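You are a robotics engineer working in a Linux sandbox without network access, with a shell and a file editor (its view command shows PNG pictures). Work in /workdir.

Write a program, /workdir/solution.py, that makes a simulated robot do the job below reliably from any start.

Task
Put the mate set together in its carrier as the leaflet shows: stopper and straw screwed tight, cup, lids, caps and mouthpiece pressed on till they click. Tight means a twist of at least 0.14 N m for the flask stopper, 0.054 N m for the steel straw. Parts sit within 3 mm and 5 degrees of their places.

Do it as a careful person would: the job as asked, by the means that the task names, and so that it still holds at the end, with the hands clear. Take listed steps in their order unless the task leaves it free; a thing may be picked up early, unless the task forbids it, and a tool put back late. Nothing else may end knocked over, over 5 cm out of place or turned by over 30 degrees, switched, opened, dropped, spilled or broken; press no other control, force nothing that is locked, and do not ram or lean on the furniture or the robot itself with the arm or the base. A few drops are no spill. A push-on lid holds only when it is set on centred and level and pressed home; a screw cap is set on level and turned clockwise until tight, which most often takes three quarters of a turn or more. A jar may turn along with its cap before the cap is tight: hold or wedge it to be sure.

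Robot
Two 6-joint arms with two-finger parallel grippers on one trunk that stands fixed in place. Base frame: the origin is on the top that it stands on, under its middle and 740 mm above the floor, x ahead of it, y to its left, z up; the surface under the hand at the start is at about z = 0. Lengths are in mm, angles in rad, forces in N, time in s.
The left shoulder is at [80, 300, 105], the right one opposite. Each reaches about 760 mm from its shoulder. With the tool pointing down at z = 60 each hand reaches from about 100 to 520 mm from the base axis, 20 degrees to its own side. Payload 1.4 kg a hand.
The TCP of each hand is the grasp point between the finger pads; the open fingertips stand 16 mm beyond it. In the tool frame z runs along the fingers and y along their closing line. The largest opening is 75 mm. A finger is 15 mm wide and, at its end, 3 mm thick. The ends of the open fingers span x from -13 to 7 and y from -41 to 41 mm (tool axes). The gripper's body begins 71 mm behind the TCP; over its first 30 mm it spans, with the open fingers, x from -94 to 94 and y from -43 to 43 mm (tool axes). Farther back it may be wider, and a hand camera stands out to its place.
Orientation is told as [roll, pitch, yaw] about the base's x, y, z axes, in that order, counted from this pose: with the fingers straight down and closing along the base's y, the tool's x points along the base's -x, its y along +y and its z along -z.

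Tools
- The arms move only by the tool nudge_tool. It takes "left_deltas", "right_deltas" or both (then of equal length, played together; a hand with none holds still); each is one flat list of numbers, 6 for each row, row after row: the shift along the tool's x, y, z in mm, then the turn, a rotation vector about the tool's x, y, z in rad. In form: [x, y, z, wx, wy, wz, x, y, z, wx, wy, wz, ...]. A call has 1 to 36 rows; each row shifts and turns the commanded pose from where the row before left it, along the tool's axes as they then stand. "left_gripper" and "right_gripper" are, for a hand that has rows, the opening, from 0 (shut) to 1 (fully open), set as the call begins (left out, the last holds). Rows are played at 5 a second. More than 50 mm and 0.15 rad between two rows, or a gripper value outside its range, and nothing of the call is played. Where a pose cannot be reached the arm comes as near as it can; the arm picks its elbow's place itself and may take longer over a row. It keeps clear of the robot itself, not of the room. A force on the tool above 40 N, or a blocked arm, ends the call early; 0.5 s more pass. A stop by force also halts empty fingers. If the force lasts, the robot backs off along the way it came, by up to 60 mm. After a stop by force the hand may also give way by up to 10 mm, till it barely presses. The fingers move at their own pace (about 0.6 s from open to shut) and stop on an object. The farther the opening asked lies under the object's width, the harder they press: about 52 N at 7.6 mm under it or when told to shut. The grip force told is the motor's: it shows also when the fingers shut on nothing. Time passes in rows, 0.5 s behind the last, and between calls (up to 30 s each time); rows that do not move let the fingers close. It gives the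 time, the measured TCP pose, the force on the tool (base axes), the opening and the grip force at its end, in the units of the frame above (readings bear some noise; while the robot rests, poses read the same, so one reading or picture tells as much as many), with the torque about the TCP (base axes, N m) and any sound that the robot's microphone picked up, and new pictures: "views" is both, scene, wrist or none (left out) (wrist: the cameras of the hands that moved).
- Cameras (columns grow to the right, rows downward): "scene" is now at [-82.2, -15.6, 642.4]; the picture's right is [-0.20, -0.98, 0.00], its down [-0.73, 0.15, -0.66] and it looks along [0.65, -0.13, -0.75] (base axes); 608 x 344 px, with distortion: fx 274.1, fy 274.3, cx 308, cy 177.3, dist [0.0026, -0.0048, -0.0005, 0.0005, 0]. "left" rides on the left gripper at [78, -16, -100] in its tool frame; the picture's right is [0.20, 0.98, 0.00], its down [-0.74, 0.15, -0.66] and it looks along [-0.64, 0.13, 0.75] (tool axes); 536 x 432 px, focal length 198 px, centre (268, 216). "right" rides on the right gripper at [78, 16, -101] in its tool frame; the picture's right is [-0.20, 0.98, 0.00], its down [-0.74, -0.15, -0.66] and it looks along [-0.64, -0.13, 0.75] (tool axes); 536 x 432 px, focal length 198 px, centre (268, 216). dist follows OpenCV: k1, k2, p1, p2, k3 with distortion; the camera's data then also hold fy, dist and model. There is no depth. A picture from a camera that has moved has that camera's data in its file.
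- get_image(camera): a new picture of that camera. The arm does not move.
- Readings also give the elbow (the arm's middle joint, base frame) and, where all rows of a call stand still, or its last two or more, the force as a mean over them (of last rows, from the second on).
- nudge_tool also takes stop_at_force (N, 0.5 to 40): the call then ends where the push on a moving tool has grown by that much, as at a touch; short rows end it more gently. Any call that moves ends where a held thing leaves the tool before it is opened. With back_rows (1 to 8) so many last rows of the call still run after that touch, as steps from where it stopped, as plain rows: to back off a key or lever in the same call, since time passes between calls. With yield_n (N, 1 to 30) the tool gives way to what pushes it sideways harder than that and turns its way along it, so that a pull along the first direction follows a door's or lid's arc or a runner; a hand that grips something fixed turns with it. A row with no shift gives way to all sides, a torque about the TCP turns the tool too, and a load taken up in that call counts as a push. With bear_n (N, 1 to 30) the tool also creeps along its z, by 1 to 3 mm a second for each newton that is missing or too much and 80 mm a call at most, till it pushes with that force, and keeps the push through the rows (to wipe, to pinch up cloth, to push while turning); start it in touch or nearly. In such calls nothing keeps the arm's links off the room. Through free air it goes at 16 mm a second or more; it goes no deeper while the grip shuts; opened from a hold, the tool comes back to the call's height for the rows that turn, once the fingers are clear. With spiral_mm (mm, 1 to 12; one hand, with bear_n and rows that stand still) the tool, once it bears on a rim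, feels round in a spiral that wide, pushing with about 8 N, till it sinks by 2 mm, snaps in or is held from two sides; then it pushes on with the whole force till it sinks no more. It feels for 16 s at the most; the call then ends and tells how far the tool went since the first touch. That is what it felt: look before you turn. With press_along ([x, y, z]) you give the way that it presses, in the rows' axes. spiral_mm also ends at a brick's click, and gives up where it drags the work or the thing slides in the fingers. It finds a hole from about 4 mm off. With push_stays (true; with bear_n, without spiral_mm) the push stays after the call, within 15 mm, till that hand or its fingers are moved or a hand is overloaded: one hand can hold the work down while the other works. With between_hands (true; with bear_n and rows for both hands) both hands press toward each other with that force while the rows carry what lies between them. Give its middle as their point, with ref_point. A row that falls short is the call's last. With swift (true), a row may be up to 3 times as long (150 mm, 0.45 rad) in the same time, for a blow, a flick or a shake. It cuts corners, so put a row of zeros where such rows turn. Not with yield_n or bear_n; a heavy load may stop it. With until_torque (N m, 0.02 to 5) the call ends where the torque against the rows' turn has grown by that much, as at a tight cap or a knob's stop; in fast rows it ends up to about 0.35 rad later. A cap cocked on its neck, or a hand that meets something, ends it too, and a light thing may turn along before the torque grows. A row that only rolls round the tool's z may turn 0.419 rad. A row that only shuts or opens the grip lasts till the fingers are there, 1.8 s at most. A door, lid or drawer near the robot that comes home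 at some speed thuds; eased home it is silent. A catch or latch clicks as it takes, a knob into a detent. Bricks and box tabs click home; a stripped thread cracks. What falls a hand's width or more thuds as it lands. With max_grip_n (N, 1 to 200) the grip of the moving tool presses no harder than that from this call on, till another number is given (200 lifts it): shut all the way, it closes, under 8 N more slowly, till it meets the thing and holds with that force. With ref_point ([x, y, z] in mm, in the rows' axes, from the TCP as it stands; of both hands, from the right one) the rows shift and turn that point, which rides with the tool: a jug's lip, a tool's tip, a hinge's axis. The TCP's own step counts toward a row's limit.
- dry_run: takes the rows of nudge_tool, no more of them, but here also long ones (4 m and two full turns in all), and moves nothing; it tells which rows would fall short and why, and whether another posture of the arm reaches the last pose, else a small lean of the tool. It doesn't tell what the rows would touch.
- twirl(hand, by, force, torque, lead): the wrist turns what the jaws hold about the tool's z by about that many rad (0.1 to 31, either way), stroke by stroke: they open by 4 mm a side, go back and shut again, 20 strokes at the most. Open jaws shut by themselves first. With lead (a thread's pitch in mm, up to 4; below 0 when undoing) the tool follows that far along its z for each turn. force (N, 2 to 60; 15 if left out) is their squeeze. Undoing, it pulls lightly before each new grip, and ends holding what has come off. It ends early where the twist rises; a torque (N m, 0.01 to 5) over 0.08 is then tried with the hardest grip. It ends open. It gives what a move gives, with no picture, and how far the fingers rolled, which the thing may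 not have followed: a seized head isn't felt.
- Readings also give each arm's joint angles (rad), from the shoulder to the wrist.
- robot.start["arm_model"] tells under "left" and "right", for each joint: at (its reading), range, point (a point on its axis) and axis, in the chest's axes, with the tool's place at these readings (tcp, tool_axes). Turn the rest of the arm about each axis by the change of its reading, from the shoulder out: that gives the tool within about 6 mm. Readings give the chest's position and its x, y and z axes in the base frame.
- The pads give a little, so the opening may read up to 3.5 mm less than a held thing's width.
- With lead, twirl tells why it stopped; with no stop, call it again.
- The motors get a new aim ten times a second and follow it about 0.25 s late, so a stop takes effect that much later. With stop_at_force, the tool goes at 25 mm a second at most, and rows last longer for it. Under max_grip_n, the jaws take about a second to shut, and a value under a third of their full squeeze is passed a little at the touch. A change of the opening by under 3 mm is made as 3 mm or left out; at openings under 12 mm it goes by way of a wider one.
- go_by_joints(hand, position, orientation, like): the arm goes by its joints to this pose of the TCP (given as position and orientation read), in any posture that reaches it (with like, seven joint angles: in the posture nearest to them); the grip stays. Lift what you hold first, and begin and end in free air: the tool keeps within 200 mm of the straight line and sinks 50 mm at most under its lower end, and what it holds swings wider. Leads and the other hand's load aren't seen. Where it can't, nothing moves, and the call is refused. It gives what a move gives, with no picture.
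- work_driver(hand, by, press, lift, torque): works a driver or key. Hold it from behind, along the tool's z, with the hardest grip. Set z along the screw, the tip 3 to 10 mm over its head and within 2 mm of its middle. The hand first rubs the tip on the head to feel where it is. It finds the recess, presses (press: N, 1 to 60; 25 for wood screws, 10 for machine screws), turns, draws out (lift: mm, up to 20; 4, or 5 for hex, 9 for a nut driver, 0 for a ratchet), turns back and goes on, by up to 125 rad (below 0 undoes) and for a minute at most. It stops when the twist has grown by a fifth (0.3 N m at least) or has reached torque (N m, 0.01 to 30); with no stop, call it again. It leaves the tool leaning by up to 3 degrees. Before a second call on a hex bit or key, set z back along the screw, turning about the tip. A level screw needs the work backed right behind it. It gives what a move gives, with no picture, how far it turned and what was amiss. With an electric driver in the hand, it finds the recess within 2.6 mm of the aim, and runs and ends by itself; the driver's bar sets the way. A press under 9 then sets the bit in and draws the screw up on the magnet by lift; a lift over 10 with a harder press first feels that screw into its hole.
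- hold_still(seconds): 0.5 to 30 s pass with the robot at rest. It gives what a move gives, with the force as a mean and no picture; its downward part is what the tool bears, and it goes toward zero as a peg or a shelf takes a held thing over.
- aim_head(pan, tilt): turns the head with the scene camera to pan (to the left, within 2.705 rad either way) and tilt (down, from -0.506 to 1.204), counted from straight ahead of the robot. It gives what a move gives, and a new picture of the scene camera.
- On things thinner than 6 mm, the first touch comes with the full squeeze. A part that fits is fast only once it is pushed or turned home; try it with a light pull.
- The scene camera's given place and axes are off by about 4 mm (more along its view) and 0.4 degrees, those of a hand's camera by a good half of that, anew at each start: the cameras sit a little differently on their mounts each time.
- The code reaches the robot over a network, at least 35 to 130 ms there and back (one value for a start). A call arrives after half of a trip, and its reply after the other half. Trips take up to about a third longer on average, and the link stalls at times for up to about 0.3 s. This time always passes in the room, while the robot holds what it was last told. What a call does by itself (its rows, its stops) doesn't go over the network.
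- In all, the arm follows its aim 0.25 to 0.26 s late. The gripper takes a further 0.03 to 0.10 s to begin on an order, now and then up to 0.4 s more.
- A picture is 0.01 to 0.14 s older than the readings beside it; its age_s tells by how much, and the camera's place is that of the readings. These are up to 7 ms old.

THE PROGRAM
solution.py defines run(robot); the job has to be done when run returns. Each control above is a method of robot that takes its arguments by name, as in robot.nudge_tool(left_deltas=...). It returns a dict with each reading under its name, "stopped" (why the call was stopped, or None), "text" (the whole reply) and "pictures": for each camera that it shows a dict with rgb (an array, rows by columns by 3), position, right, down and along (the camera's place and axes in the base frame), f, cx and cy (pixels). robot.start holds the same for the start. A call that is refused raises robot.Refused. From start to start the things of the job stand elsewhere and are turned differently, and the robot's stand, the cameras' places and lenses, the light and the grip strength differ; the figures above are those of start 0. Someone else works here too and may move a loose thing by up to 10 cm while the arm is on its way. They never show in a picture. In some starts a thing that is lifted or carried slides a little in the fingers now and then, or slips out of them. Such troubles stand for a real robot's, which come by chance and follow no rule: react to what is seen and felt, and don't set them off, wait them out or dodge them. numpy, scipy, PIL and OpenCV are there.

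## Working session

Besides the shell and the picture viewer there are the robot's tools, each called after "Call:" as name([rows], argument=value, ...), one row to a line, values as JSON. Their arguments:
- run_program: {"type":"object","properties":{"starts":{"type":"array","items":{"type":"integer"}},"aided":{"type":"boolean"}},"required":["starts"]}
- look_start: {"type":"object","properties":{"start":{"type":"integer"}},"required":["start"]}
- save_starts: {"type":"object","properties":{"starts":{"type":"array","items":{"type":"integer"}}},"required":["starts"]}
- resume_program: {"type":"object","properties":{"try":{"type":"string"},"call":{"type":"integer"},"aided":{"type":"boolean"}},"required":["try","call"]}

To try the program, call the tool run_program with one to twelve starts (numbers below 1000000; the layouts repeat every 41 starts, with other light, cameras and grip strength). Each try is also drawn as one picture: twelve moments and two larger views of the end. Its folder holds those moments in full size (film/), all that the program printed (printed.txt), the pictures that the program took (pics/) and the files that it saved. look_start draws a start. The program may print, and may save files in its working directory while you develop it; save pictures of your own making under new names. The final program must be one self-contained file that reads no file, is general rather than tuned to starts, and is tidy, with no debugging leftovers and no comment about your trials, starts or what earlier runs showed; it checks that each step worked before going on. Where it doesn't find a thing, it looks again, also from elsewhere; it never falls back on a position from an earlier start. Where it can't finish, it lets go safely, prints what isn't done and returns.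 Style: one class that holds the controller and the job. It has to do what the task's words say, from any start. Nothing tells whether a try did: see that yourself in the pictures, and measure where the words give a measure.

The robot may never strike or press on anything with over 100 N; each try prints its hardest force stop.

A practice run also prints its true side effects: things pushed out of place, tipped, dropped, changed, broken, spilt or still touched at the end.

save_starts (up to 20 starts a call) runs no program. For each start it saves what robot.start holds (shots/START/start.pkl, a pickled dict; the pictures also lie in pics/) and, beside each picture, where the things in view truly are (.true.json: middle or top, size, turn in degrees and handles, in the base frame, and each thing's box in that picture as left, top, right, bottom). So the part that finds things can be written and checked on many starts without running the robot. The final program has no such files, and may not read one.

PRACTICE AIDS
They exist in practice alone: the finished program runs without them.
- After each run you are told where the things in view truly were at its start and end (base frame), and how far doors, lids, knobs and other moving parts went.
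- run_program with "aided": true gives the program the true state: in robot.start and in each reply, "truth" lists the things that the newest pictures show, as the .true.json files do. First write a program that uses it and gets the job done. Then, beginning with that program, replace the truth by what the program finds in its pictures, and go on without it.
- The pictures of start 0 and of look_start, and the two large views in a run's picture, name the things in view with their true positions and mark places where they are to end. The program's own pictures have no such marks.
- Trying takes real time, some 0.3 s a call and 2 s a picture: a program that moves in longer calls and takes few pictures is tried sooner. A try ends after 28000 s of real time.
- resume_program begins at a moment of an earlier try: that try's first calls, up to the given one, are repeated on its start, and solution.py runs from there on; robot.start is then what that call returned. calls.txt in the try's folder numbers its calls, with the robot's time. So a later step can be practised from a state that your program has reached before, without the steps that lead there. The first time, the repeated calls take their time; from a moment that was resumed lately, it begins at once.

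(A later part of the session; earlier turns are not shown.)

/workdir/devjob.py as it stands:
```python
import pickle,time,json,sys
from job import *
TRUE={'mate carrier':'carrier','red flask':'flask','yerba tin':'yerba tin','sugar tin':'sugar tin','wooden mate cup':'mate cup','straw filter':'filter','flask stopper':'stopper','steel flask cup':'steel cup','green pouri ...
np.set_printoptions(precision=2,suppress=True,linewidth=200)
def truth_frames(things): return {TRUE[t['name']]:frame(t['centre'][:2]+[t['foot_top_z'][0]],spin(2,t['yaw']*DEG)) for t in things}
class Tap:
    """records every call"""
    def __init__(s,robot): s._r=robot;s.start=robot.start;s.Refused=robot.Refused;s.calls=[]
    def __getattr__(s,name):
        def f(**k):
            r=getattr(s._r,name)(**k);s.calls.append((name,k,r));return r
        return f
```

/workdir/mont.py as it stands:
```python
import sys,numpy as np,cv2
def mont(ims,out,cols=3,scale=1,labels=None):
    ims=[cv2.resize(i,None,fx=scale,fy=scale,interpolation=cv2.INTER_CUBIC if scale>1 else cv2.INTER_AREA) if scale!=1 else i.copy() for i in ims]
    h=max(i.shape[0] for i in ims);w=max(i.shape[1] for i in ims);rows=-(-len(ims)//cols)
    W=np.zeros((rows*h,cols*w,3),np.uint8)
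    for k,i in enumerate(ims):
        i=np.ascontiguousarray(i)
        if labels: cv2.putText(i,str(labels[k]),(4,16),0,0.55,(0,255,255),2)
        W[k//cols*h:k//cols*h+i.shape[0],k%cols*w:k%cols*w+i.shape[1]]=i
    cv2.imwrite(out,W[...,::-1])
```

```bash
cd /workdir && cat src/60_handling.py
```

```text
    # ------------------------------------------------------------------------------------------------------ handling

    def look(self, *hands, views=None):
        """Updates the estimate from the hands' cameras; gives, for each thing, the best support that it found."""
        self.views, support = views or self.snap(*hands), {}
        for view in self.views:
            for name, fit in self.observe(view).items():
                support[name] = max(support.get(name, 0), fit.support)
        return support

    def grasp_frame(self, name, pose):
        """The tool frame, at the yaw and tilt of the pose, that grips a part."""
        return tool_frame(pinching(name, self.where(name), *pose[3:]))

    def reach(self, hand, name, pose):
        """Brings the open fingers down round a part."""
        self.park(OTHER[hand])
        hover = self.raised(hand, pose, self.lift_of(name) + 3)
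        self.travel(hand, hover, self.spread_for(name))
        clear = frame((SHAPES[name].height - PARTS[name].grip[0] + 12) * UP)
        for _ in range(2):
            if self.look(hand).get(name, 0) < SEEN:
                self.missed.add(name)
                raise Setback(f"the {name} is not where it was")
            if self.recheck(self.views):
                raise Setback("a thing was moved")
            self.settle(hand, clear @ self.grasp_frame(name, hover), within=1.2, tries=2)
        if not self.move(hand, frame(5 * UP) @ self.grasp_frame(name, pose), stride=8):
            raise Setback(f"the {hand} hand was stopped at the {name}")
        self.look(hand)
        self.settle(hand, self.grasp_frame(name, pose), PINCH * UP, within=0.7, tries=3)

    def grips(self, hand, name):
        return -6 < self.opening[hand] - PARTS[name].grip[1] < 2.5

    def grip(self, name, leg):
        """Closes the fingers on a part, which from then on moves with the hand."""
        hand = leg.hand
        self.reach(hand, name, leg.pick)
        self.look(hand)
        self.set_fingers(hand, 0, max_grip_n=PARTS[name].squeeze)
        if not self.grips(hand, name):
            self.missed.add(name)
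            raise Setback(f"the fingers missed the {name}")
        parent, t = self.things[name].parent, self.where(name)
        depth = PARTS[name].depth if parent == PARTS[name].base else {"straw": 22.0, "mouthpiece": 8.0}.get(name, 0.0) * (parent == "holder")
        back = resting_place(parent, np.linalg.inv(self.where(parent)) @ t, depth)
        self.way_back = SimpleNamespace(hand=hand, place=leg.pick, goal=back)
        t[:3, 3] -= self.where(hand)[:3, 1] * to_local(self.where(hand), to_world(t, [0, 0, PARTS[name].grip[0]]))[1]
        self.put(name, t, [0.7, 0.7, 1, 0.012, 0.012, 0.05 * (name == "filter")], hand)

    def pick(self, name, leg):
        """Grips a part and lifts it."""
        self.grip(name, leg)
        self.move(leg.hand, frame(LIFT * UP) @ self.where(leg.hand), stride=12)
        self.check_load(name, [leg.hand])

    def check_load(self, name, cameras, guided=False):
        """Makes sure that the first of these hands still has a part, and sees how it has slid; tells whether it shows."""
        views, options = self.snap(*cameras), []
        if not self.grips(cameras[0], name):
            raise Setback(f"the {name} slipped out of the fingers")
        for slip in (0.3, 3, 7, 15):
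            if not options or max(options)[0] < 1 - 0.06 * np.sqrt(slip) - 0.1:
                fits = [self.fit(view, name, self.slip_spread(name, slip, guided)) for view in views]
                options.append((np.mean([fit.support for fit in fits if fit] or [0]) - 0.06 * np.sqrt(slip), slip))
        self.loosen(name, self.slip_spread(name, max(options)[1], guided))
        return self.look(views=views).get(name, 0) > 0.5

    def seat_of(self, goal, height=0.0):
        return self.where(goal.base) @ goal.seat @ frame(height * UP)

    def place_of(self, name):
        """The frame of a part when it and all under it sit exactly in their places."""
        return self.place_of(PARTS[name].base) @ PARTS[name].seat if name in PARTS else self.where(name)

    def offset(self, name, goal):
        """A part's place in the frame of a seat, and its lean."""
        t = np.linalg.inv(self.seat_of(goal)) @ self.where(name)
        return t[:3, 3], np.arccos(min(t[2, 2], 1))

    def carrying_frame(self, name, leg, height):
        """The tool frame, at about the leg's yaw, that holds the part at this height over the leg's goal."""
        t, grip = self.seat_of(leg.goal, height), np.linalg.inv(self.where(name)) @ self.where(leg.hand)
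        turn = wrapped(leg.place[3] - pose_of(t @ grip)[3])
        return t @ standing(0, 0, np.pi * round(turn / np.pi) if name == "filter" else turn) @ grip

    def watch(self, name, leg):
        """Brings the free hand's camera to see the mouth of a seat from the side; tells whether it can."""
        hand, target = OTHER[leg.hand], self.seat_of(leg.goal, leg.goal.depth)[:3, 3]
        prisms = (self.obstacles() + self.arm_prisms(leg.hand, margin=30)
                  + self.arm_prisms(leg.hand, self.carrying_frame(name, leg, 0), WIDEST, 30))
        poses, lenses = self.viewpoints(hand, target, prisms, 130, 330, 0.2, 0.8)
        across = unit((self.where(leg.hand) @ MOUNTS[leg.hand])[:3, 3] - target)
        merits = -np.linalg.norm(lenses - target, axis=1) / 120 - np.abs(unit(lenses - target) @ across) ** 2
        solids = self.robot_solids(hand)
        marks = np.r_[target + (SHAPES[name].radius + 2) * CIRCLE, target + [[0, 0, 15], [0, 0, 30]]]
        best = np.argsort(-merits)[:25]
        shown = [1 - self.hidden(solids, lenses[k], marks, [name]).mean() for k in best]
        for k in best[np.argsort(-merits[best] - 3 * np.array(shown))][:3]:
            if self.passes(hand, poses[k]) and self.attempt(self.travel, hand, poses[k], WIDEST):
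                return True
        return False

    def line_up(self, name, leg, cameras):
        """Brings the held part to just above its goal, centred and level."""
        hand, depth = leg.hand, leg.goal.depth
        entry = self.entry_of(name, leg.goal) - 8
        for height in [entry] + [depth + 3.5] * 4:
            foot = to_local(self.where(hand), self.where(name)[:3, 3])
            self.settle(hand, self.carrying_frame(name, leg, height), foot, 0.45 if depth else 2)
            shown = self.check_load(name, cameras)
            place, lean = self.offset(name, leg.goal)
            if shown and np.linalg.norm(place[:2]) < (0.55 if depth else 3) and lean < 1.2 * DEG and height < depth + 8:
                break

    def lower(self, name, leg):
        """Lowers the held part till it rests on something, and bears on it lightly."""
        hand, goal = leg.hand, leg.goal
        start, end = self.offset(name, goal)[0][2], goal.rest - (2 if goal.depth else 12)
        for height in np.linspace(start, end, int((start - end) / 6) + 2)[1:]:
            self.move(hand, self.carrying_frame(name, leg, height), stride=2.5)
            if not self.grips(hand, name):
                raise Setback(f"the {name} slipped out of the fingers")
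            if self.offset(name, goal)[0][2] > height + 4.5:
                break
        self.move(hand, self.carrying_frame(name, leg, self.offset(name, goal)[0][2]), push=3, stride=4)

    def deliver(self, name, leg):
        """Carries the held part to its goal and lowers it till it rests there; gives the cameras that see it."""
        hand, goal, cameras = leg.hand, leg.goal, [leg.hand]
        self.park(OTHER[hand])
        self.travel(hand, pose_of(self.carrying_frame(name, leg, self.entry_of(name, goal))))
        for attempt in range(4):
            if goal.depth and self.watch(name, leg):
                cameras = [hand, OTHER[hand]]
            self.loosen_stack(goal.base)
            self.check_load(name, cameras)
            if self.recheck(self.views):
                raise Setback("a thing was moved")
            if name == "filter" and attempt:
                self.orient(name, self.views)
            if self.room(hand, self.carrying_frame(name, leg, 8), PARTS[name].grip[1], self.obstacles(without=[goal.base])) < 0:
                raise Setback(f"no room for the hand with the {name}")
            self.line_up(name, leg, cameras)
            self.lower(name, leg)
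            if not goal.depth:
                return cameras
            self.loosen_stack(goal.base)
            self.check_load(name, cameras, guided=True)
            if self.offset(name, goal)[0][2] < goal.rest + min(0.6 * (goal.depth - goal.rest), 5):
                return cameras
            self.move(hand, self.carrying_frame(name, leg, self.entry_of(name, goal)), stride=8)
        raise Setback(f"the {name} does not go into its place")

    def let_go(self, hand, name, base, t=None):
        """Opens the fingers round a part, which from then on moves with the base, and draws the hand up."""
        self.put(name, self.where(name) if t is None else t, [0.8, 0.8, 1.5, 0.02, 0.02, 0.05 * (name == "filter")], base)
        self.lag[hand] = np.zeros(6)
        self.move(hand, self.where(hand))
        self.loosen_stack(base)
        self.set_fingers(hand, self.spread_for(name))
        self.rise(hand, self.lift_of(name))

    def set_down(self, name, leg):
        """Stands the held part at a goal where it stays loose."""
        cameras = self.deliver(name, leg)
        self.let_go(leg.hand, name, leg.goal.base)
        self.look(*cameras)

    def press(self, name, leg, cameras=None):
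        """Presses the held part home, harder and harder till it clicks; a hand too weak there leaves it on its seat."""
        hand, goal = leg.hand, leg.goal
        self.sounds.clear()
        for _ in range(3):
            cameras = cameras or self.deliver(name, leg)
            most = np.clip(self.strength(hand, self.carrying_frame(name, leg, 0)), 6, FIRMEST)
            for push in np.linspace(6, most, int(most / 3)):
                height = max(self.offset(name, goal)[0][2] - 1.5, 0)
                if "snap" in self.sounds or not self.move(hand, self.carrying_frame(name, leg, height), push=push, stride=6):
                    break
            self.move(hand, self.carrying_frame(name, leg, 0), stride=8)
            if "snap" in self.sounds:
                self.fastened.add(name)
            if name in self.fastened or push < FIRMEST:
                self.let_go(hand, name, goal.base, self.seat_of(goal) if name in self.fastened else None)
                self.look(*cameras)
                return
            self.move(hand, self.carrying_frame(name, leg, self.entry_of(name, goal)), stride=8)
            cameras = None
        raise Setback(f"the {name} does not click")

    def press_anew(self, name):
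        """Presses home a part that rests on its seat, with the strongest grip."""
        hand, pose = self.best_grip(name)
        leg = SimpleNamespace(hand=hand, pick=pose, place=pose, goal=PARTS[name])
        self.grip(name, leg)
        self.press(name, leg, [hand])
        if name not in self.fastened:
            raise Setback(f"the {name} does not click")

    def straighten(self, name):
        """Grips a seated part that leans with the parts under it, and stands them upright."""
        hand, pose = self.best_grip(name)
        self.reach(hand, name, pose)
        self.set_fingers(hand, 0, max_grip_n=PARTS[name].squeeze)
        self.move(hand, tool_frame(pinching(name, self.place_of(name), *pose[3:])), stride=2, rest=3)
        self.set_fingers(hand, self.spread_for(name))
        self.rise(hand, self.lift_of(name))
        t = self.where("filter")
        self.put("filter", frame(t[:3, 3], spin(2, heading(t))), [0.7, 0.7, 0.3, 0.02, 0.02, 0.05], "carrier")
        self.look(hand)

    def stroke(self, hand, axis, start, turn, push, **options):
        """Turns the tool clockwise from the frame start about the z axis of a frame, pushing down; gives its last frame."""
        share = np.linspace(0, 1, int(abs(turn) / 0.11) + 3)[1:]
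        aims = axis @ frame(np.zeros((len(share), 3)), spin(2, -turn * share)) @ np.linalg.inv(axis) @ start
        if self.command(hand, self.command_for(hand, aims, push), **options):
            return aims[-1]
        if "until_torque" not in options:
            raise Setback(f"the {hand} hand was stopped in a turn")
        return self.where(hand)

    def swing(self, hand, name, pose, **options):
        """Swings the open fingers round a part to the yaw of the pose."""
        turn = wrapped(pose_of(self.where(hand))[3] - pose[3])
        return self.stroke(hand, self.where(name), self.grasp_frame(name, pose + [0, 0, 0, turn, 0]), turn, 0, **options)

    def start_thread(self, name, leg):
        """Sets the held part into its thread and turns it as far as the hand can."""
        hand = leg.hand
        cameras = self.deliver(name, leg)
        axis, start = self.seat_of(leg.goal), self.carrying_frame(name, leg, leg.goal.rest)
        turns = np.arange(1, 13) * 0.1
        arc = axis @ frame(np.zeros((len(turns), 3)), spin(2, -turns)) @ np.linalg.inv(axis) @ start
        prisms = self.obstacles(hand, without=[leg.goal.base])
        free = np.minimum(*(self.room(hand, frame(z * UP) @ arc, self.spread_for(name), prisms) for z in (0, self.lift_of(name)))) > 3
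        turn = 0.1 * np.cumprod(free).sum()
        if turn:
            self.move(hand, self.stroke(hand, axis, start, turn, 3))
        self.fastened.add(name)
        self.let_go(hand, name, leg.goal.base)
        self.look(*cameras)

    def hold(self, hand, name, pose):
        """Grips a thing from the side, at the height, yaw and tilt of the pose."""
        self.travel(hand, pose_of(tool_frame(pose) @ frame(-55 * UP)), WIDEST)
        self.look(hand)
        t = self.where(name)
        t = tool_frame(np.r_[to_world(t, [0, 0, pose[2] - t[2, 3]]), pose[3:]])
        self.settle(hand, t @ frame(-50 * UP), within=1.0, tries=2)
        self.move(hand, t, stride=10)
        self.set_fingers(hand, 0, max_grip_n=45)
        return t

    def screw(self, name):
        """Turns a part that stands in its thread till it is tight, the flask held by the other hand where that can reach."""
        part, prisms = PARTS[name], self.obstacles(without=[name, PARTS[name].base])
        sweeps = [self.sweep(hand, name, prisms) for hand in HANDS]
        sweeps += [sweep for hand in HANDS if part.base == "flask" for sweep in self.held_sweeps(hand, name)]
        sweep = max(sweeps, key=lambda sweep: sweep.merit)
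        if not sweep.turn:
            raise Setback(f"no room to turn the {name}")
        hand = sweep.hand
        self.reach(hand, name, sweep.entry)
        holding = None if sweep.hold is None else self.hold(OTHER[hand], part.base, sweep.hold)
        try:
            self.tighten(name, sweep, wedged=part.base == "flask" and holding is None)
        finally:
            if holding is not None:
                self.set_fingers(OTHER[hand], WIDEST)
                self.move(OTHER[hand], holding @ frame(-55 * UP), stride=12)
        self.swing(hand, name, sweep.entry)
        self.rise(hand, self.lift_of(name))
        self.loosen_stack(name)
        self.look(hand)

    def tighten(self, name, sweep, wedged):
        """Turns a part stroke by stroke till the twist has twice been well over what it must be.

        A wedged base is pressed onto its floor, so that it does not turn along before the part is tight.
        """
        part, hand, twists = PARTS[name], sweep.hand, []
        self.swing(hand, name, sweep.start, opening=part.grip[1] + 10)
        self.swing(hand, name, sweep.start - [0, 0, 0, sweep.turn, 0], rest=4)
        idle = self.reading[hand + "_wrist_torque"][2]
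        for count in range(int(35 / sweep.turn)):
            self.swing(hand, name, sweep.start)
            if count % 3 == 2:
                self.loosen(name, [0, 0, 1, 0, 0, 0])
                self.look(hand)
            axis, left = self.seat_of(part), self.offset(name, part)[0][2]
            start = tool_frame(pinching(name, axis @ frame(left * UP), *sweep.start[3:]))
            self.move(hand, start, opening=0, max_grip_n=part.squeeze, rest=5)
            if not self.grips(hand, name):
                raise Setback(f"the fingers missed the {name}")
            end = self.stroke(hand, axis, start, sweep.turn, 3 + wedged * (21 if left < 2 else 5), rest=4, until_torque=2.2 * part.twist)
            twist = 2 * part.twist if self.reading["stopped"] else self.reading[hand + "_wrist_torque"][2] - idle
            twists.append(twist * (left < 2))
            self.move(hand, end, stride=10)
            self.set_fingers(hand, part.grip[1] + 10)
            self.things[name].local[2, 3] -= np.clip(left, 0, part.pitch * sweep.turn / (2 * np.pi))
            if len(twists) > 1 and min(twists[-2:]) > 1.4 * part.twist:
                return
        if np.mean(twists[-4:]) < part.twist:
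            raise Setback(f"the {name} does not get tight")
```

```bash
cd /workdir && cat src/80_job.py; cat dv.py
```

```text
    # ------------------------------------------------------------------------------------------------------- the job

    def sits(self, name, play=0.0):
        """Whether a part is seen to be on its base, at its seat or up to the play above it."""
        if name not in self.things or name in self.missed or self.things[name].parent != PARTS[name].base:
            return False
        place, lean = self.offset(name, PARTS[name])
        return np.linalg.norm(place - np.clip(place[2], 0, play) * UP) < 2.8 and lean < 4 * DEG

    def take(self, name, planner):
        """Picks up a part for the leg that the planner gives."""
        if name == "filter":
            self.orient(name, self.look_around(name, to_world(self.where(name), 22 * UP), 4))
        leg = planner(name)
        if not leg:
            raise Setback(f"no better place for the {name}")
        self.pick(name, leg)
        return leg

    def stage(self, name):
        """Moves a part aside early if the parts before it, once in the carrier, would bar the way to it."""
        later = self.foreseen(name)
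        if not later.attempt(later.plan, name) and self.relay(name, later):
            self.find(name)
            self.set_down(name, self.take(name, lambda name: self.relay(name, self.foreseen(name))))

    def assemble(self, name):
        """Brings a part to its seat, makes it fast and checks that it sits there."""
        part = PARTS[name]
        for _ in range(4):
            self.find(name)
            if name in self.fastened or self.sits(name, part.rest * (part.fit == "push")):
                break
            leg = self.take(name, self.plan)
            {"loose": self.set_down, "push": self.press, "screw": self.start_thread}[part.fit if leg.goal is part else "loose"](name, leg)
            if leg.goal is part:
                break
        if part.fit == "screw" and name in self.fastened:
            self.screw(name)
        if part.fit == "push" and name not in self.fastened and self.sits(name, part.rest):
            self.press_anew(name)
        if not self.sits(name) or (part.fit != "loose" and name not in self.fastened):
            raise Setback(f"the {name} does not sit in its place")
        for _ in range(2):
            if name == "mouthpiece" and np.linalg.norm((self.where(name) - self.place_of(name))[:2, 3]) > 3:
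                self.straighten(name)
        self.left.remove(name)

    def attempt(self, action, *arguments):
        """Tells whether an action went through, and notes why if it did not."""
        try:
            action(*arguments)
            return True
        except (Setback, self.robot.Refused) as setback:
            self.reason = setback
            return False

    def unload(self, hand):
        """Puts the part that a hand holds back where it came from, or else somewhere on the table."""
        name = self.held(hand)
        for leg in [self.way_back] * 2 + self.ways_down(hand, name)[:3]:
            if not self.grips(hand, name) or self.attempt(self.set_down, name, leg):
                break
            self.move(hand, frame(30 * UP) @ self.where(hand), stride=10)
        if self.held(hand):
            if self.grips(hand, name):
                self.move(hand, frame(-self.where(name)[2, 3] * UP) @ self.where(hand), stride=8, stop_at_force=8)
            goals = [goal for goal in (PARTS[name], self.way_back.goal)
                     if goal.base and np.linalg.norm(self.offset(name, goal)[0][:2]) < 8]
            if goals:
                self.put(name, self.seat_of(goals[0], goals[0].rest), [1, 1, 3, 0.03, 0.03, 0], goals[0].base)
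            else:
                self.put(name, standing(*self.where(name)[:2, 3]), [8, 8, 0.05, 0, 0, 0])
            self.missed.add(name)

    def recover(self):
        """Empties the hands safely and takes them up."""
        for hand in sorted(HANDS, key=lambda hand: self.held(hand) is not None):
            if self.held(hand):
                self.unload(hand)
            if self.reading[hand + "_gripper_force"] > 3:
                self.set_fingers(hand, min(self.opening[hand] + 16, WIDEST))
            self.rise(hand, np.clip(270 - self.where(hand)[2, 3], 5, 70))

    def run(self):
        """Does the steps in their order; a part that fails is tried again after the others of its step."""
        for _ in range(3):
            if self.attempt(self.survey):
                break
        for name in [name for step in STEPS[1:] for name in step if name in self.things]:
            for _ in range(3):
                if self.attempt(self.stage, name):
                    break
                self.attempt(self.recover)
        for step in STEPS:
            for name in [name for _ in range(2) for name in step for _ in range(3)]:
                if name in self.left and not self.attempt(self.assemble, name):
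                    self.attempt(self.recover)
            if set(step) & set(self.left) - self.fastened:
                break
        report = f"Not done: {', '.join(self.left)} ({self.reason})." if self.left else "The mate set is put together."
        for hand in HANDS:
            self.attempt(self.park, hand)
        print(report)


def run(robot):
    MateSetJob(robot).run()
"""dev harness: logging, checkpoints, truth comparison"""
import os,resource,traceback,builtins
from devjob import *
from replay import draw
def log(*a):
    with open('log.txt','a') as f: print(*a,file=f)
class Tap:
    def __init__(s,robot): s._r=robot;s.start=robot.start;s.Refused=robot.Refused;s.n=0;s.truth={};s.note(robot.start);s.wait=0
    def note(s,r):
        for t in r.get('truth',[]):
            if t['name'] in TRUE: s.truth[TRUE[t['name']]]=t
    def __getattr__(s,name):
        def f(**k):
            t0=time.time();r=getattr(s._r,name)(**k);s.wait+=time.time()-t0;s.n+=1;s.note(r);s.last=r
            with open('replies.txt','a') as f: print(s.n,name,{a:(b if not a.endswith('deltas') else len(b)//6) for a,b in k.items()},'|',' ; '.join('%s %s'%(a,b) for a,b in r.items() if a not in('text','pictures','truth') and not a.startswith(('chest','head','left joints','right joints'))),file=f)
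            if 'out of reach' in r['text']: log('   ',s.n,'out of reach:',re.search('.{0,80}out of reach.{0,160}',r['text']).group(0))
            x={a:b for a,b in r.items() if not a.startswith(('left_','right_','chest','head','left joints','right joints')) and a not in('t','text','pictures','truth','stops so far') and b}
            if x: log('   ',s.n,'!!',r['stopped'] or x)
            return r
        return f
SKIP=('robot','views','reading','t0','F','rng')
class Dev(MateSetJob):
    shots=0;quiet=False;push=0
    def __init__(s,robot):
        super().__init__(Tap(robot));s.t0=time.time()
    def save(s,tag):
        pickle.dump(({k:v for k,v in s.__dict__.items() if k not in SKIP},s.robot.n,s.robot.truth),open('ck_%d.pkl'%s.robot.n,'wb'));log('CK',tag,'call',s.robot.n,'%.0fs wait %.0f cpu %.0f t %.0f rss %d'%(time.time()-s.t0,s.robot.wait,time.process_time(),s.reading['t'],resource.getrusage(0).ru_maxrss/1000))
    def load(s,path):
        d,s.robot.n,T=pickle.load(open(path,'rb'));s.__dict__.update(d);s.robot.truth={**T,**s.robot.truth};s.take_reading(s.robot.start)
    def view_from(s,camera,picture):
        v=super().view_from(camera,picture);v.raw={k:(cv2.imencode('.png',x)[1] if k=='rgb' else x) for k,x in picture.items()};return v
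    def orient(s,name,views):
        y=heading(s.where(name))/DEG;r=super().orient(name,views);log('   ',s.robot.n,'orient %d views %.0f -> %.0f'%(len(views),y,heading(s.where(name))/DEG),s.yaws(name))
    def lower(s,name,leg):
        super().lower(name,leg);s.tell(name,'lowered '+s.force(leg.hand))
    def observe(s,view,names=None):
        pickle.dump(({k:v for k,v in s.__dict__.items() if k not in SKIP},view.raw,s.robot.truth),open('s%04d_%s.pkl'%(s.robot.n,view.camera),'wb'))
        F=super().observe(view,names);s.shots+=1;s.F=F
        im=np.ascontiguousarray(draw(view,[f for f in F.values()],1));cv2.imwrite('o%04d_%s.jpg'%(s.robot.n,view.camera),im[...,::-1],[1,90])
        with open('fits.txt','a') as f: print(s.robot.n,view.camera,' '.join('%s:%d/%.2f/%.1f'%(n,f.count,f.support,f.surprise)+'!'*int(not f.good) for n,f in F.items()),file=f)
        return F
    def settle(s,h,t,point=(0,0,0),within=0.6,tries=4):
        n=s.robot.n;m=super().settle(h,t,point,within,tries)
        log('   ',s.robot.n,'settle',s.robot.n-n,'calls miss %.2f'%m,'lag',(s.lag[h]*1e3).round(0))
        return m
    def yaws(s,*names): return ' '.join('%s yaw %.0f z %.0f tilt %s xy %s'%(n,t['yaw'],t['foot_top_z'][0],t['tilt'],t['centre'][:2]) for n in names if n in s.robot.truth for t in [s.robot.truth[n]])
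    def true_off(s,name):
        T=s.robot.truth;b=PARTS[name].base
        if name in T and b in T:
            tb=frame(T[b]['centre'][:2]+[T[b]['foot_top_z'][0]],spin(2,T[b]['yaw']*DEG))@PARTS[name].seat
            return 'true %s dz %.1f tilt %s'%((np.array(T[name]['centre'][:2])-tb[:2,3]).round(0),T[name]['foot_top_z'][0]-tb[2,3],T[name]['tilt'])
        return ''
    def tell(s,name,tag=''):
        p,l=s.offset(name,PARTS[name])
        log('   ',s.robot.n,name,tag,'off',p.round(1),'lean %.1f'%(l/DEG),s.true_off(name))
    def force(s,h): r=s.reading;return 'F%s T%s op %.1f g %.0f'%(np.array(r[h+'_ft_force']).round(0),np.array(r[h+'_wrist_torque']),r[h+'_opening'],r[h+'_gripper_force'])
    def errors(s):
        T=s.robot.truth
        return ' '.join('%s:%.0f'%(n,np.linalg.norm(s.where(n)[:2,3]-T[n]['centre'][:2])) if n in s.things else n+':NONE' for n in T if n not in s.things or np.linalg.norm(s.where(n)[:2,3]-T[n]['centre'][:2])>6)
    def search(s,name,views):
        log(s.robot.n,'SEARCH',name,s.yaws(name));super().search(name,views);log('   ',s.robot.n,'found',name,s.errors())
    def candidates(s,name,views,around=None,count=3):
        c=super().candidates(name,views,around,count);T=s.robot.truth.get(name)
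        with open('cands.txt','a') as f: print(s.robot.n,name,len(views),around is not None,' '.join('%.2f/%.0f'%(x,np.linalg.norm(t[:2,3]-T['centre'][:2]) if T else -1) for x,t in c),file=f)
        return c
    def survey(s):
        super().survey();log('survey',s.errors());s.save('survey')
    def assemble(s,name):
        log(s.robot.n,'ASSEMBLE',name)
        try: super().assemble(name)
        except Setback as e:
            log(s.robot.n,'SETBACK',name,':',e,'|',s.errors(),'| missed',s.missed);raise
        s.tell(name,'DONE');s.save(name)
    def plan(s,name):
        t0=time.process_time();leg=super().plan(name);log('   ',s.robot.n,'plan',leg.hand,'merit %.1f'%leg.merit,leg.pick,leg.place,leg.goal.base,'%.1fs'%(time.process_time()-t0));return leg
    def pick(s,name,leg):
        super().pick(name,leg);log('   ',s.robot.n,'picked',s.force(leg.hand),s.yaws(name),'pinch',to_local(s.where(name),to_world(s.where(leg.hand),PINCH*UP)).round(1))
    def line_up(s,name,leg,cameras):
        super().line_up(name,leg,cameras);s.tell(name,'lined up %d cams'%len(cameras))
    def deliver(s,name,leg):
        r=super().deliver(name,leg);s.tell(name,'delivered');return r
    def stand(s,name,t):
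        if name in s.things: log('   ',s.robot.n,'relocated',name,'by %.0f'%np.linalg.norm((s.where(name)-t)[:2,3]),s.yaws(name),t[:2,3])
        super().stand(name,t)
    def stroke(s,hand,axis,start,turn,push,**o):
        r=super().stroke(hand,axis,start,turn,push,**o)
        if not s.quiet: log('   ',s.robot.n,'stroke %.1f push %.0f'%(turn,push),s.force(hand),'z %.1f'%s.where(hand)[2,3])
        return r
    def slip_spread(s,name,slip,guided):
        s.slip=slip;return super().slip_spread(name,slip,guided)
    def check_load(s,name,cameras,guided=False):
        g=np.linalg.inv(s.where(cameras[0]))@s.where(name)
        try: ok=super().check_load(name,cameras,guided)
        except Setback: log('   ',s.robot.n,'LOST',name,s.yaws(name));raise
        d=np.linalg.inv(s.where(cameras[0])@g)@s.where(name);T=s.robot.truth.get(name);t=s.where(name)
        c=to_world(t,[0,0,SHAPES[name].height/2]);e=np.r_[c[:2]-T['centre'][:2],c[2]-np.mean(T['foot_top_z'])]
        lean=np.arccos(min(1,t[2,2]))/DEG
        if s.slip>1 or np.linalg.norm(d[:3,3])>2 or abs(T['tilt']-lean)>2.5: log('   ',s.robot.n,'SLIP?',name,s.slip,'moved',d[:3,3].round(1),'turn %.1f'%(np.linalg.norm(rotation_vector(d[:3,:3]))/DEG),'err',e.round(1),'lean %.1f true %s'%(lean,T['tilt']))
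        if not ok: log('   ',s.robot.n,'unshown',name)
        return ok
    def travel(s,hand,goal,opening=None):
        super().travel(hand,goal,opening)
        with open('sag.txt','a') as f: print(hand,(s.held(hand) or '-').replace(' ','_'),*s.joints[hand].round(4),*(joint_angles(hand,s.aim[hand])-s.joints[hand]).round(4),*(s.where(hand)[:3,3]-goal[:3]).round(1),file=f)
    def press(s,name,leg,cameras=None):
        try: super().press(name,leg,cameras)
        finally: log('   ',s.robot.n,'PRESSED' if name in s.fastened else 'UNPRESSED',name,'push %.0f'%s.push)
    def move(s,hand,t,push=0.0,**o):
        if push: s.push=push
        return super().move(hand,t,push,**o)
    def stage(s,name):
        n=s.robot.n;super().stage(name)
        if s.robot.n>n: log(s.robot.n,'STAGED',name);s.save('stage')
    def straighten(s,name):
        log('   ',s.robot.n,'STRAIGHTEN',(s.where(name)-s.place_of(name))[:2,3].round(1),s.yaws('straw'));super().straighten(name);log('   ',s.robot.n,'straightened',(s.where(name)-s.place_of(name))[:2,3].round(1),s.yaws('straw'))
    def attempt(s,action,*a):
        r=super().attempt(action,*a)
        if not r and action.__name__ not in('assemble','plan'): log(s.robot.n,'FAILED',action.__name__,s.reason)
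        return r
    def swing(s,*a,**k):
        s.quiet=True
        try: return super().swing(*a,**k)
        finally: s.quiet=False
    def recover(s):
        super().recover();s.save('recover')
def go(robot,ck=None,f=None):
    J=Dev(robot)
    if ck: J.load(ck);J.survey=lambda:None
    try: (f or Dev.run)(J)
    except Exception: log(traceback.format_exc());print(traceback.format_exc()[-600:])
    log('END',J.errors(),'| left',J.left,'|',' '.join('%s t%s'%(n,t['tilt']) for n,t in J.robot.truth.items() if t['tilt']>1));J.save('end')
```

```bash
cd /workdir && cat lg.sh rv.sh; ./lg.sh 028_start34 300 420 | cut -c1-200 | grep -v settle
```

```text
#!/bin/bash
# lg.sh RUN [from] [to]
grep -v -e settle -e "{'stops so far': [0-9]*}" /workdir/runs/$1/log.txt | awk -v a=${2:-0} -v b=${3:-99999} '{n=($1=="CK")?last:$1+0; if($1!="CK" && n>0) last=n; if(last>=a && last<=b) print}' | sed 's/^ *//' | cut -c1-${W:-170}
#!/bin/bash
# rv.sh NNN [pattern]: batch review, repeats collapsed
for d in runs/$1_start*; do echo "== ${d#runs/}"; grep -h -E "${2:-SETBACK|FAILED|STAGED|UNPRESSED|LOST|relocated|STRAIGHT|END|Trace|Error|out of reach:|RIGHT}" $d/log.txt | sed -E 's/^ *//; s/out of reach: (\w+) hand.*\(row [0-9]+: ([^;(]*).*/OOR \1 \2/; s/ \| missed.*//' | awk '{k=$2 $3 $4 $5 $6 $7 $8 $9; if(c[k]++<2) print; else n++} END{if(n) print "(+" n " repeats)"}' | cut -c1-${W:-130} | head -${H:-14}; done
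311 picked F[-0.  0. -1.] T[ 0.02  0.02 -0.01] op 14.1 g 33 straw yaw -110 z 44 tilt 1 xy [380.0, -352.0] pinch [ 0.3 -0.1 73.9]
324 SLIP? straw 3 moved [-1.1  0.4 -1.6] turn 2.4 err [ 2.6  0.3 -1.5] lean 3.3 true 2
336 straw lined up 2 cams off [-1.3 -0.6 10.1] lean 0.4 true [1. 1.] dz 10.8 tilt 1
339 straw lowered F[-1. -1.  2.] T[-0.01  0.   -0.03] op 14.1 g 32 off [0.4 0.7 7. ] lean 0.7 true [-1.  1.] dz 7.8 tilt 1
348 straw lined up 2 cams off [ 0.4 -0.  14.6] lean 0.5 true [0. 1.] dz 13.8 tilt 1
352 straw lowered F[-1. -2.  1.] T[ 0.02  0.   -0.02] op 14.1 g 33 off [ 1.9 -0.1  7.8] lean 1.1 true [1. 1.] dz 7.8 tilt 2
358 straw lined up 2 cams off [ 0.5 -0.1 13. ] lean 0.3 true [-1.  0.] dz 12.8 tilt 2
361 straw lowered F[1. 2. 4.] T[-0.01 -0.04 -0.03] op 14.1 g 33 off [ 2.4 -0.8  7.2] lean 1.0 true [0. 0.] dz 6.8 tilt 2
374 straw lined up 2 cams off [-0.   0.1 10.5] lean 0.3 true [-1.  1.] dz 10.8 tilt 1
377 straw lowered F[-1. -0.  2.] T[ 0.04 -0.01 -0.02] op 14.1 g 33 off [2.3 0.9 7.2] lean 0.8 true [-2.  1.] dz 7.8 tilt 2
379 SETBACK straw : the straw does not go into its place |  | missed set()
401 straw lined up 2 cams off [-297.8 -134.4  -26.7] lean 1.1 true [ 126. -301.] dz -25.2 tilt 1
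405 straw lowered F[-0.  0.  2.] T[-0.06 -0.03  0.  ] op 13.9 g 32 off [-298.2 -133.7  -38.2] lean 0.9 true [ 125. -301.] dz -36.2 tilt 1
414 straw lined up 2 cams off [-297.1 -134.6  -24.4] lean 1.3 true [ 125. -301.] dz -23.2 tilt 1
419 straw lowered F[-5.  0.  1.] T[ 0.01 -0.03  0.03] op 13.9 g 32 off [-297.5 -133.7  -38.4] lean 1.2 true [ 125. -301.] dz -36.2 tilt 1
```

```bash
cd /workdir && ./lg.sh 028_start46 300 420 | cut -c1-200 | grep -v settle; cat vz.py | head -50
```

```text
312 straw lined up 2 cams off [ 0.1  0.4 10.9] lean 0.2 true [0. 2.] dz 10.8 tilt 0
315 straw lowered F[-0. -1.  1.] T[ 0.05 -0.01  0.  ] op 13.9 g 29 off [0.4 0.8 7.8] lean 0.8 true [0. 1.] dz 7.8 tilt 1
329 SLIP? straw 3 moved [-0.9  1.3 -0.5] turn 1.8 err [ 0.2 -2.2 -1. ] lean 1.5 true 0
334 straw lined up 2 cams off [-0.3 -0.4 10.7] lean 0.3 true [0. 0.] dz 10.8 tilt 2
337 straw lowered F[-0. -1.  3.] T[ 0.03 -0.02  0.  ] op 13.9 g 29 off [0.6 0.  6.9] lean 0.7 true [ 0. -1.] dz 6.8 tilt 3
345 straw lined up 2 cams off [ 0.4  0.1 12.8] lean 0.3 true [0. 0.] dz 12.8 tilt 2
348 straw lowered F[-0. -1.  2.] T[-0.01 -0.02  0.  ] op 13.9 g 29 off [ 1.7 -0.2  7.2] lean 0.8 true [0. 0.] dz 6.8 tilt 2
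354 straw lined up 2 cams off [ 0.3  0.3 13.3] lean 0.3 true [-1.  0.] dz 12.8 tilt 2
357 straw lowered F[-0. -1.  2.] T[0.07 0.02 0.01] op 14.1 g 30 off [2.  0.2 7.2] lean 0.7 true [-1.  0.] dz 6.8 tilt 3
359 SETBACK straw : the straw does not go into its place |  | missed set()
364 SLIP? straw 3 moved [ 0.8 -1.6  0.7] turn 1.9 err [-1.2 -1.5  0.9] lean 2.7 true 2
369 straw lined up 1 cams off [-469.1 -146.4  -22.7] lean 0.5 true [ 179. -457.] dz -25.2 tilt 1
373 straw lowered F[-1.  1.  3.] T[0.01 0.01 0.  ] op 14.1 g 29 off [-470.1 -145.9  -34.6] lean 0.5 true [ 178. -458.] dz -36.2 tilt 1
391 straw lined up 1 cams off [-469.6 -146.7  -23.8] lean 0.8 true [ 179. -457.] dz -26.2 tilt 1
395 straw lowered F[-1.  1.  1.] T[-0.06 -0.01 -0.04] op 14.1 g 29 off [-470.6 -146.4  -34.8] lean 0.7 true [ 179. -458.] dz -36.2 tilt 1
403 straw lined up 1 cams off [-469.1 -146.2  -21.2] lean 0.9 true [ 178. -457.] dz -23.2 tilt 2
407 straw lowered F[-0.  1.  1.] T[-0.08 -0.02 -0.01] op 14.1 g 29 off [-470.5 -145.8  -34.5] lean 0.8 true [ 178. -457.] dz -36.2 tilt 1
415 straw lined up 1 cams off [-469.4 -146.6  -21. ] lean 0.8 true [ 177. -457.] dz -23.2 tilt 1
420 straw lowered F[-4.  3. -1.] T[-0.1  -0.02  0.01] op 14.1 g 29 off [-470.5 -146.   -34.6] lean 0.8 true [ 177. -457.] dz -36.2 tilt 1
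"""vz.py RUN a b name [cols] [half]: crops round a thing, with the state's outline before the fit, and the truth"""
import sys,glob
from dv import *
from mont import mont
class Rb: start=pickle.load(open('/workdir/shots/0/start.pkl','rb'));Refused=Exception
def state(f):
    d,raw,T=pickle.load(open(f,'rb'));J=MateSetJob(Rb);J.__dict__.update(d)
    p=dict(raw);p['rgb']=cv2.imdecode(raw['rgb'],1);cam=f[:-4].split('_')[-1];v=new_view(cam,p)
    if cam in HANDS: v.mount=J.mounts[cam]
    J.pin(v);J.T=T;v.rgb=p['rgb'];return J,v
def files(run,a,b):
    d=sorted(glob.glob('/workdir/runs/%s*'%run))[0]
    return [f for f in sorted(glob.glob(d+'/s[0-9]*.pkl')) if a<=int(f.split('/')[-1][1:5])<=b]
def ck(run,n):
    J=MateSetJob(Rb);d,_,J.T=pickle.load(open(sorted(glob.glob('/workdir/runs/%s*/ck_%d.pkl'%(run,n)))[0],'rb'));J.__dict__.update(d);return J
if __name__=='__main__':
    name=sys.argv[4];cols=int(sys.argv[5]) if len(sys.argv)>5 else 5;h=int(sys.argv[6]) if len(sys.argv)>6 else 50;ims=[];L=[]
    for f in files(sys.argv[1],int(sys.argv[2]),int(sys.argv[3])):
        J,v=state(f)
        if name not in J.things: continue
        c=to_local(v.lens,to_world(J.where(name),[[0,0,SHAPES[name].height/2]]))
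        if not in_picture(v,c)[0]: continue
        c=pixels(v,c)[0];k=150/h;M=np.array([[k,0,150-k*c[0]],[0,k,150-k*c[1]]]);im=cv2.warpAffine(v.rgb,M,(300,300),flags=cv2.INTER_CUBIC)
        F=J.fit(v,name)
        if F:
            for p,a in zip(F.trace.at,F.agreeing): cv2.circle(im,tuple((M@[*p,1]).round().astype(int).tolist()),1,(0,255,0) if a>.5 else (255,0,0),-1)
        if v.camera in HANDS: im=im[::-1,::-1].copy()
        ims.append(im);L.append(f.split('/')[-1][2:-4]+(' %.2f'%F.support if F else '')+(' t%d'%J.T[name]['tilt'] if name in J.T else ''))
    mont(ims,'v/a.png',cols,1,L)
```

```bash
cd /workdir && cat rp.py; python rp.py 028_start34 344 362 right | cut -c1-220; grep -h "straw l[io]" runs/025*/log.txt runs/028*/log.txt | sed -E 's/F\[.*g [0-9]+ //' | awk '{$1=$1};1' | grep -v "dz -[23]" | cut -c1-100 | awk 'NR%2{a=$0;next}{print a " => " $0}' | sed -E 's/straw lined up//; s/straw lowered//' | cut -c1-170
```

```text
import sys,re,glob
d=sorted(glob.glob('runs/%s*'%sys.argv[1]))[0];a,b=int(sys.argv[2]),int(sys.argv[3]);H=sys.argv[4:] or ['left','right']
for l in open(d+'/replies.txt'):
    n=int(l.split()[0])
    if a<=n<=b:
        head,rest=l.split(' | ',1);kv=rest.strip().split(' ; ')
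        o=[head.replace('nudge_tool ','').replace('_deltas','').replace("'",'').replace('_gripper','G')]
        for x in kv:
            for h in H:
                for k,s in(('_position','p'),('_orientation','o'),('_ft_force','F'),('_opening','op'),('_joint angles','q')):
                    if x.startswith(h+k) and (h in head or len(H)==1): o.append(s+x[len(h+k):].replace(', ',' '))
            if not x.startswith(('left_','right_','t ','stopped None','stops so')): o.append(x[:160])
        print(' '.join(o))
344 {right: 8} p [250.4 -50.2 159.8] o [0.009 -0.363 1.258] F [0.2 1.3 0.7] op 14.1 q [0.895 0.01 0.0 1.674 1.119 1.436 -0.342]
345 {right: 8} p [251.7 -48.8 160.4] o [0.011 -0.36 1.253] F [0.6 1.2 0.1] op 14.1 q [0.895 0.021 0.0 1.66 1.124 1.438 -0.337]
346 {right: 8} p [250.8 -49.7 160.9] o [0.011 -0.358 1.255] F [1.4 1.5 0.4] op 14.1 q [0.895 0.017 0.0 1.662 1.127 1.438 -0.339]
347 {right: 8} p [251.5 -49.6 161.5] o [0.017 -0.363 1.25] F [0.6 2.1 1.1] op 14.1 q [0.89 0.019 0.0 1.658 1.127 1.429 -0.339]
348 {views: wrist, right: 1, left: 1} p [251.5 -49.6 161.5] o [0.017 -0.363 1.25] F [0.8 0.7 0.7] op 14.1 q [0.89 0.019 0.0 1.658 1.127 1.429 -0.339]
349 {right: 3} p [252.0 -49.0 157.4] o [0.016 -0.365 1.252] F [1.4 0.8 -0.4] op 14.1 q [0.89 0.017 0.0 1.676 1.11 1.429 -0.34]
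350 {right: 3} p [251.8 -49.2 154.6] o [0.014 -0.368 1.252] F [2.0 2.5 3.4] op 14.1 q [0.89 0.014 0.0 1.693 1.094 1.429 -0.34]
351 {right: 3} p [252.2 -48.1 154.4] o [0.014 -0.374 1.251] F [1.9 2.8 5.6] op 14.1 q [0.89 0.01 0.0 1.696 1.087 1.428 -0.339]
352 {right: 3} p [251.2 -49.0 154.5] o [0.014 -0.374 1.255] F [-0.6 -1.7 1.1] op 14.1 q [0.89 0.007 0.0 1.702 1.087 1.428 -0.34]
353 {views: wrist, right: 1, left: 1} p [251.2 -49.0 154.5] o [0.014 -0.374 1.255] F [-1.0 -0.7 2.1] op 14.1 q [0.89 0.007 0.0 1.702 1.087 1.428 -0.34]
354 {right: 4} p [251.4 -48.7 169.1] o [0.014 -0.365 1.255] F [-0.7 -1.8 -1.5] op 14.1 q [0.892 0.023 0.0 1.625 1.155 1.429 -0.34]
355 {leftG: 1.0, left: 13} p [251.4 -48.6 169.2] o [0.014 -0.365 1.255] F [-1.0 -1.6 -0.7] op 14.1 q [0.892 0.023 0.0 1.625 1.155 1.429 -0.34]
356 {views: wrist, right: 1, left: 1} p [251.4 -48.6 169.2] o [0.014 -0.365 1.255] F [-1.2 -1.4 -1.9] op 14.1 q [0.892 0.023 0.0 1.625 1.155 1.429 -0.34]
357 {right: 8} p [250.2 -50.1 160.1] o [0.009 -0.37 1.255] F [0.3 1.5 1.1] op 14.1 q [0.895 0.005 0.0 1.679 1.112 1.436 -0.339]
358 {views: wrist, right: 1, left: 1} p [250.2 -50.1 160.1] o [0.009 -0.368 1.255] F [1.2 1.2 0.2] op 14.1 q [0.895 0.005 0.0 1.679 1.112 1.436 -0.339]
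359 {right: 4} p [250.9 -49.2 154.7] o [0.007 -0.373 1.255] F [1.0 1.1 1.8] op 14.1 q [0.895 0.003 0.0 1.703 1.086 1.435 -0.339]
360 {right: 4} p [250.8 -49.4 154.2] o [0.005 -0.386 1.257] F [0.7 1.2 4.4] op 14.1 q [0.892 -0.009 0.0 1.721 1.07 1.431 -0.339]
361 {right: 3} p [250.7 -49.1 154.0] o [0.008 -0.379 1.255] F [1.2 1.9 4.4] op 14.1 q [0.892 0.0 0.0 1.71 1.079 1.431 -0.339]
362 {views: wrist, right: 1, left: 1} p [250.6 -48.9 153.9] o [0.008 -0.377 1.255] F [0.1 -0.2 2.7] op 14.1 q [0.894 0.0 0.0 1.71 1.079 1.431 -0.339]
328  1 cams off [-0.4 -0. 12.9] lean 0.3 true [1. 3.] dz 10.8 tilt 2 => 331  off [0.3 0.6 4.9] lean 0.5 true [1. 2.] dz 2.8 tilt 2
492  2 cams off [ 0.3 -0. 10.8] lean 0.4 true [-1. 2.] dz 10.8 tilt 1 => 495  off [1.3 0.3 2.2] lean 0.2 true [-1. 1.] dz 2.8 tilt 1
283  2 cams off [ 0.1 0.3 11.2] lean 0.1 true [-1. 0.] dz 10.8 tilt 1 => 286  off [0.2 0.9 2.9] lean 0.2 true [-1. 0.] dz 2.8 tilt 1
278  1 cams off [-0.2 -0.3 10.5] lean 0.1 true [-1. 3.] dz 8.8 tilt 2 => 281  off [-0.5 -0.5 4.4] lean 0.3 true [-1. 2.] dz 2.8 tilt 2
409  2 cams off [ 0.1 0.1 11.4] lean 0.4 true [0. 1.] dz 10.8 tilt 0 => 412  off [-0.5 -0.2 2.7] lean 0.5 true [0. 0.] dz 2.8 tilt 0
266  2 cams off [ 0.1 -0.2 13. ] lean 0.2 true [0. 2.] dz 12.8 tilt 1 => 269  off [-0.5 -0. 2.8] lean 0.4 true [-1. 1.] dz 2.8 tilt 1
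260  1 cams off [-0.1 -0.1 11.9] lean 0.0 true [ 0. -2.] dz 9.8 tilt 1 => 263  off [0.2 0.2 4.2] lean 0.6 true [-1. -1.] dz 2.8 tilt 1
336  2 cams off [-1.3 -0.6 10.1] lean 0.4 true [1. 1.] dz 10.8 tilt 1 => 339  off [0.4 0.7 7. ] lean 0.7 true [-1. 1.] dz 7.8 tilt 1
348  2 cams off [ 0.4 -0. 14.6] lean 0.5 true [0. 1.] dz 13.8 tilt 1 => 352  off [ 1.9 -0.1 7.8] lean 1.1 true [1. 1.] dz 7.8 tilt 2
358  2 cams off [ 0.5 -0.1 13. ] lean 0.3 true [-1. 0.] dz 12.8 tilt 2 => 361  off [ 2.4 -0.8 7.2] lean 1.0 true [0. 0.] dz 6.8 tilt 2
374  2 cams off [-0. 0.1 10.5] lean 0.3 true [-1. 1.] dz 10.8 tilt 1 => 377  off [2.3 0.9 7.2] lean 0.8 true [-2. 1.] dz 7.8 tilt 2
469  off [-297.9 -131.8 -52.2] lean 1.3 true [ 123. -301.] dz -50.2 tilt 1 => 505  2 cams off [ 0.2 0.5 10.9] lean 0.4 true [-2. 0.] dz 10.8 tilt 2
508  off [-0.1 1.1 2.7] lean 0.4 true [-2. -2.] dz 2.8 tilt 2 => 311  1 cams off [-0.4 0.4 10.3] lean 0.0 true [-1. 0.] dz 9.8 tilt 1
314  off [-0.5 -0.1 2.9] lean 0.3 true [-1. 1.] dz 2.8 tilt 1 => 312  2 cams off [ 0.1 0.4 10.9] lean 0.2 true [0. 2.] dz 10.8 tilt 0
315  off [0.4 0.8 7.8] lean 0.8 true [0. 1.] dz 7.8 tilt 1 => 334  2 cams off [-0.3 -0.4 10.7] lean 0.3 true [0. 0.] dz 10.8 tilt 2
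337  off [0.6 0. 6.9] lean 0.7 true [ 0. -1.] dz 6.8 tilt 3 => 345  2 cams off [ 0.4 0.1 12.8] lean 0.3 true [0. 0.] dz 12.8 tilt 2
348  off [ 1.7 -0.2 7.2] lean 0.8 true [0. 0.] dz 6.8 tilt 2 => 354  2 cams off [ 0.3 0.3 13.3] lean 0.3 true [-1. 0.] dz 12.8 tilt 2
357  off [2. 0.2 7.2] lean 0.7 true [-1. 0.] dz 6.8 tilt 3 => 441 straw lowered off [-470.1 -145. -48.7] lean 0.9 true [ 177. -457.] dz -50.2 tilt 1
485  2 cams off [-1. -0.9 11.5] lean 0.4 true [-1. -2.] dz 10.8 tilt 1 => 488  off [-0.4 0.8 3. ] lean 0.1 true [-1. -2.] dz 2.8 tilt 2
```

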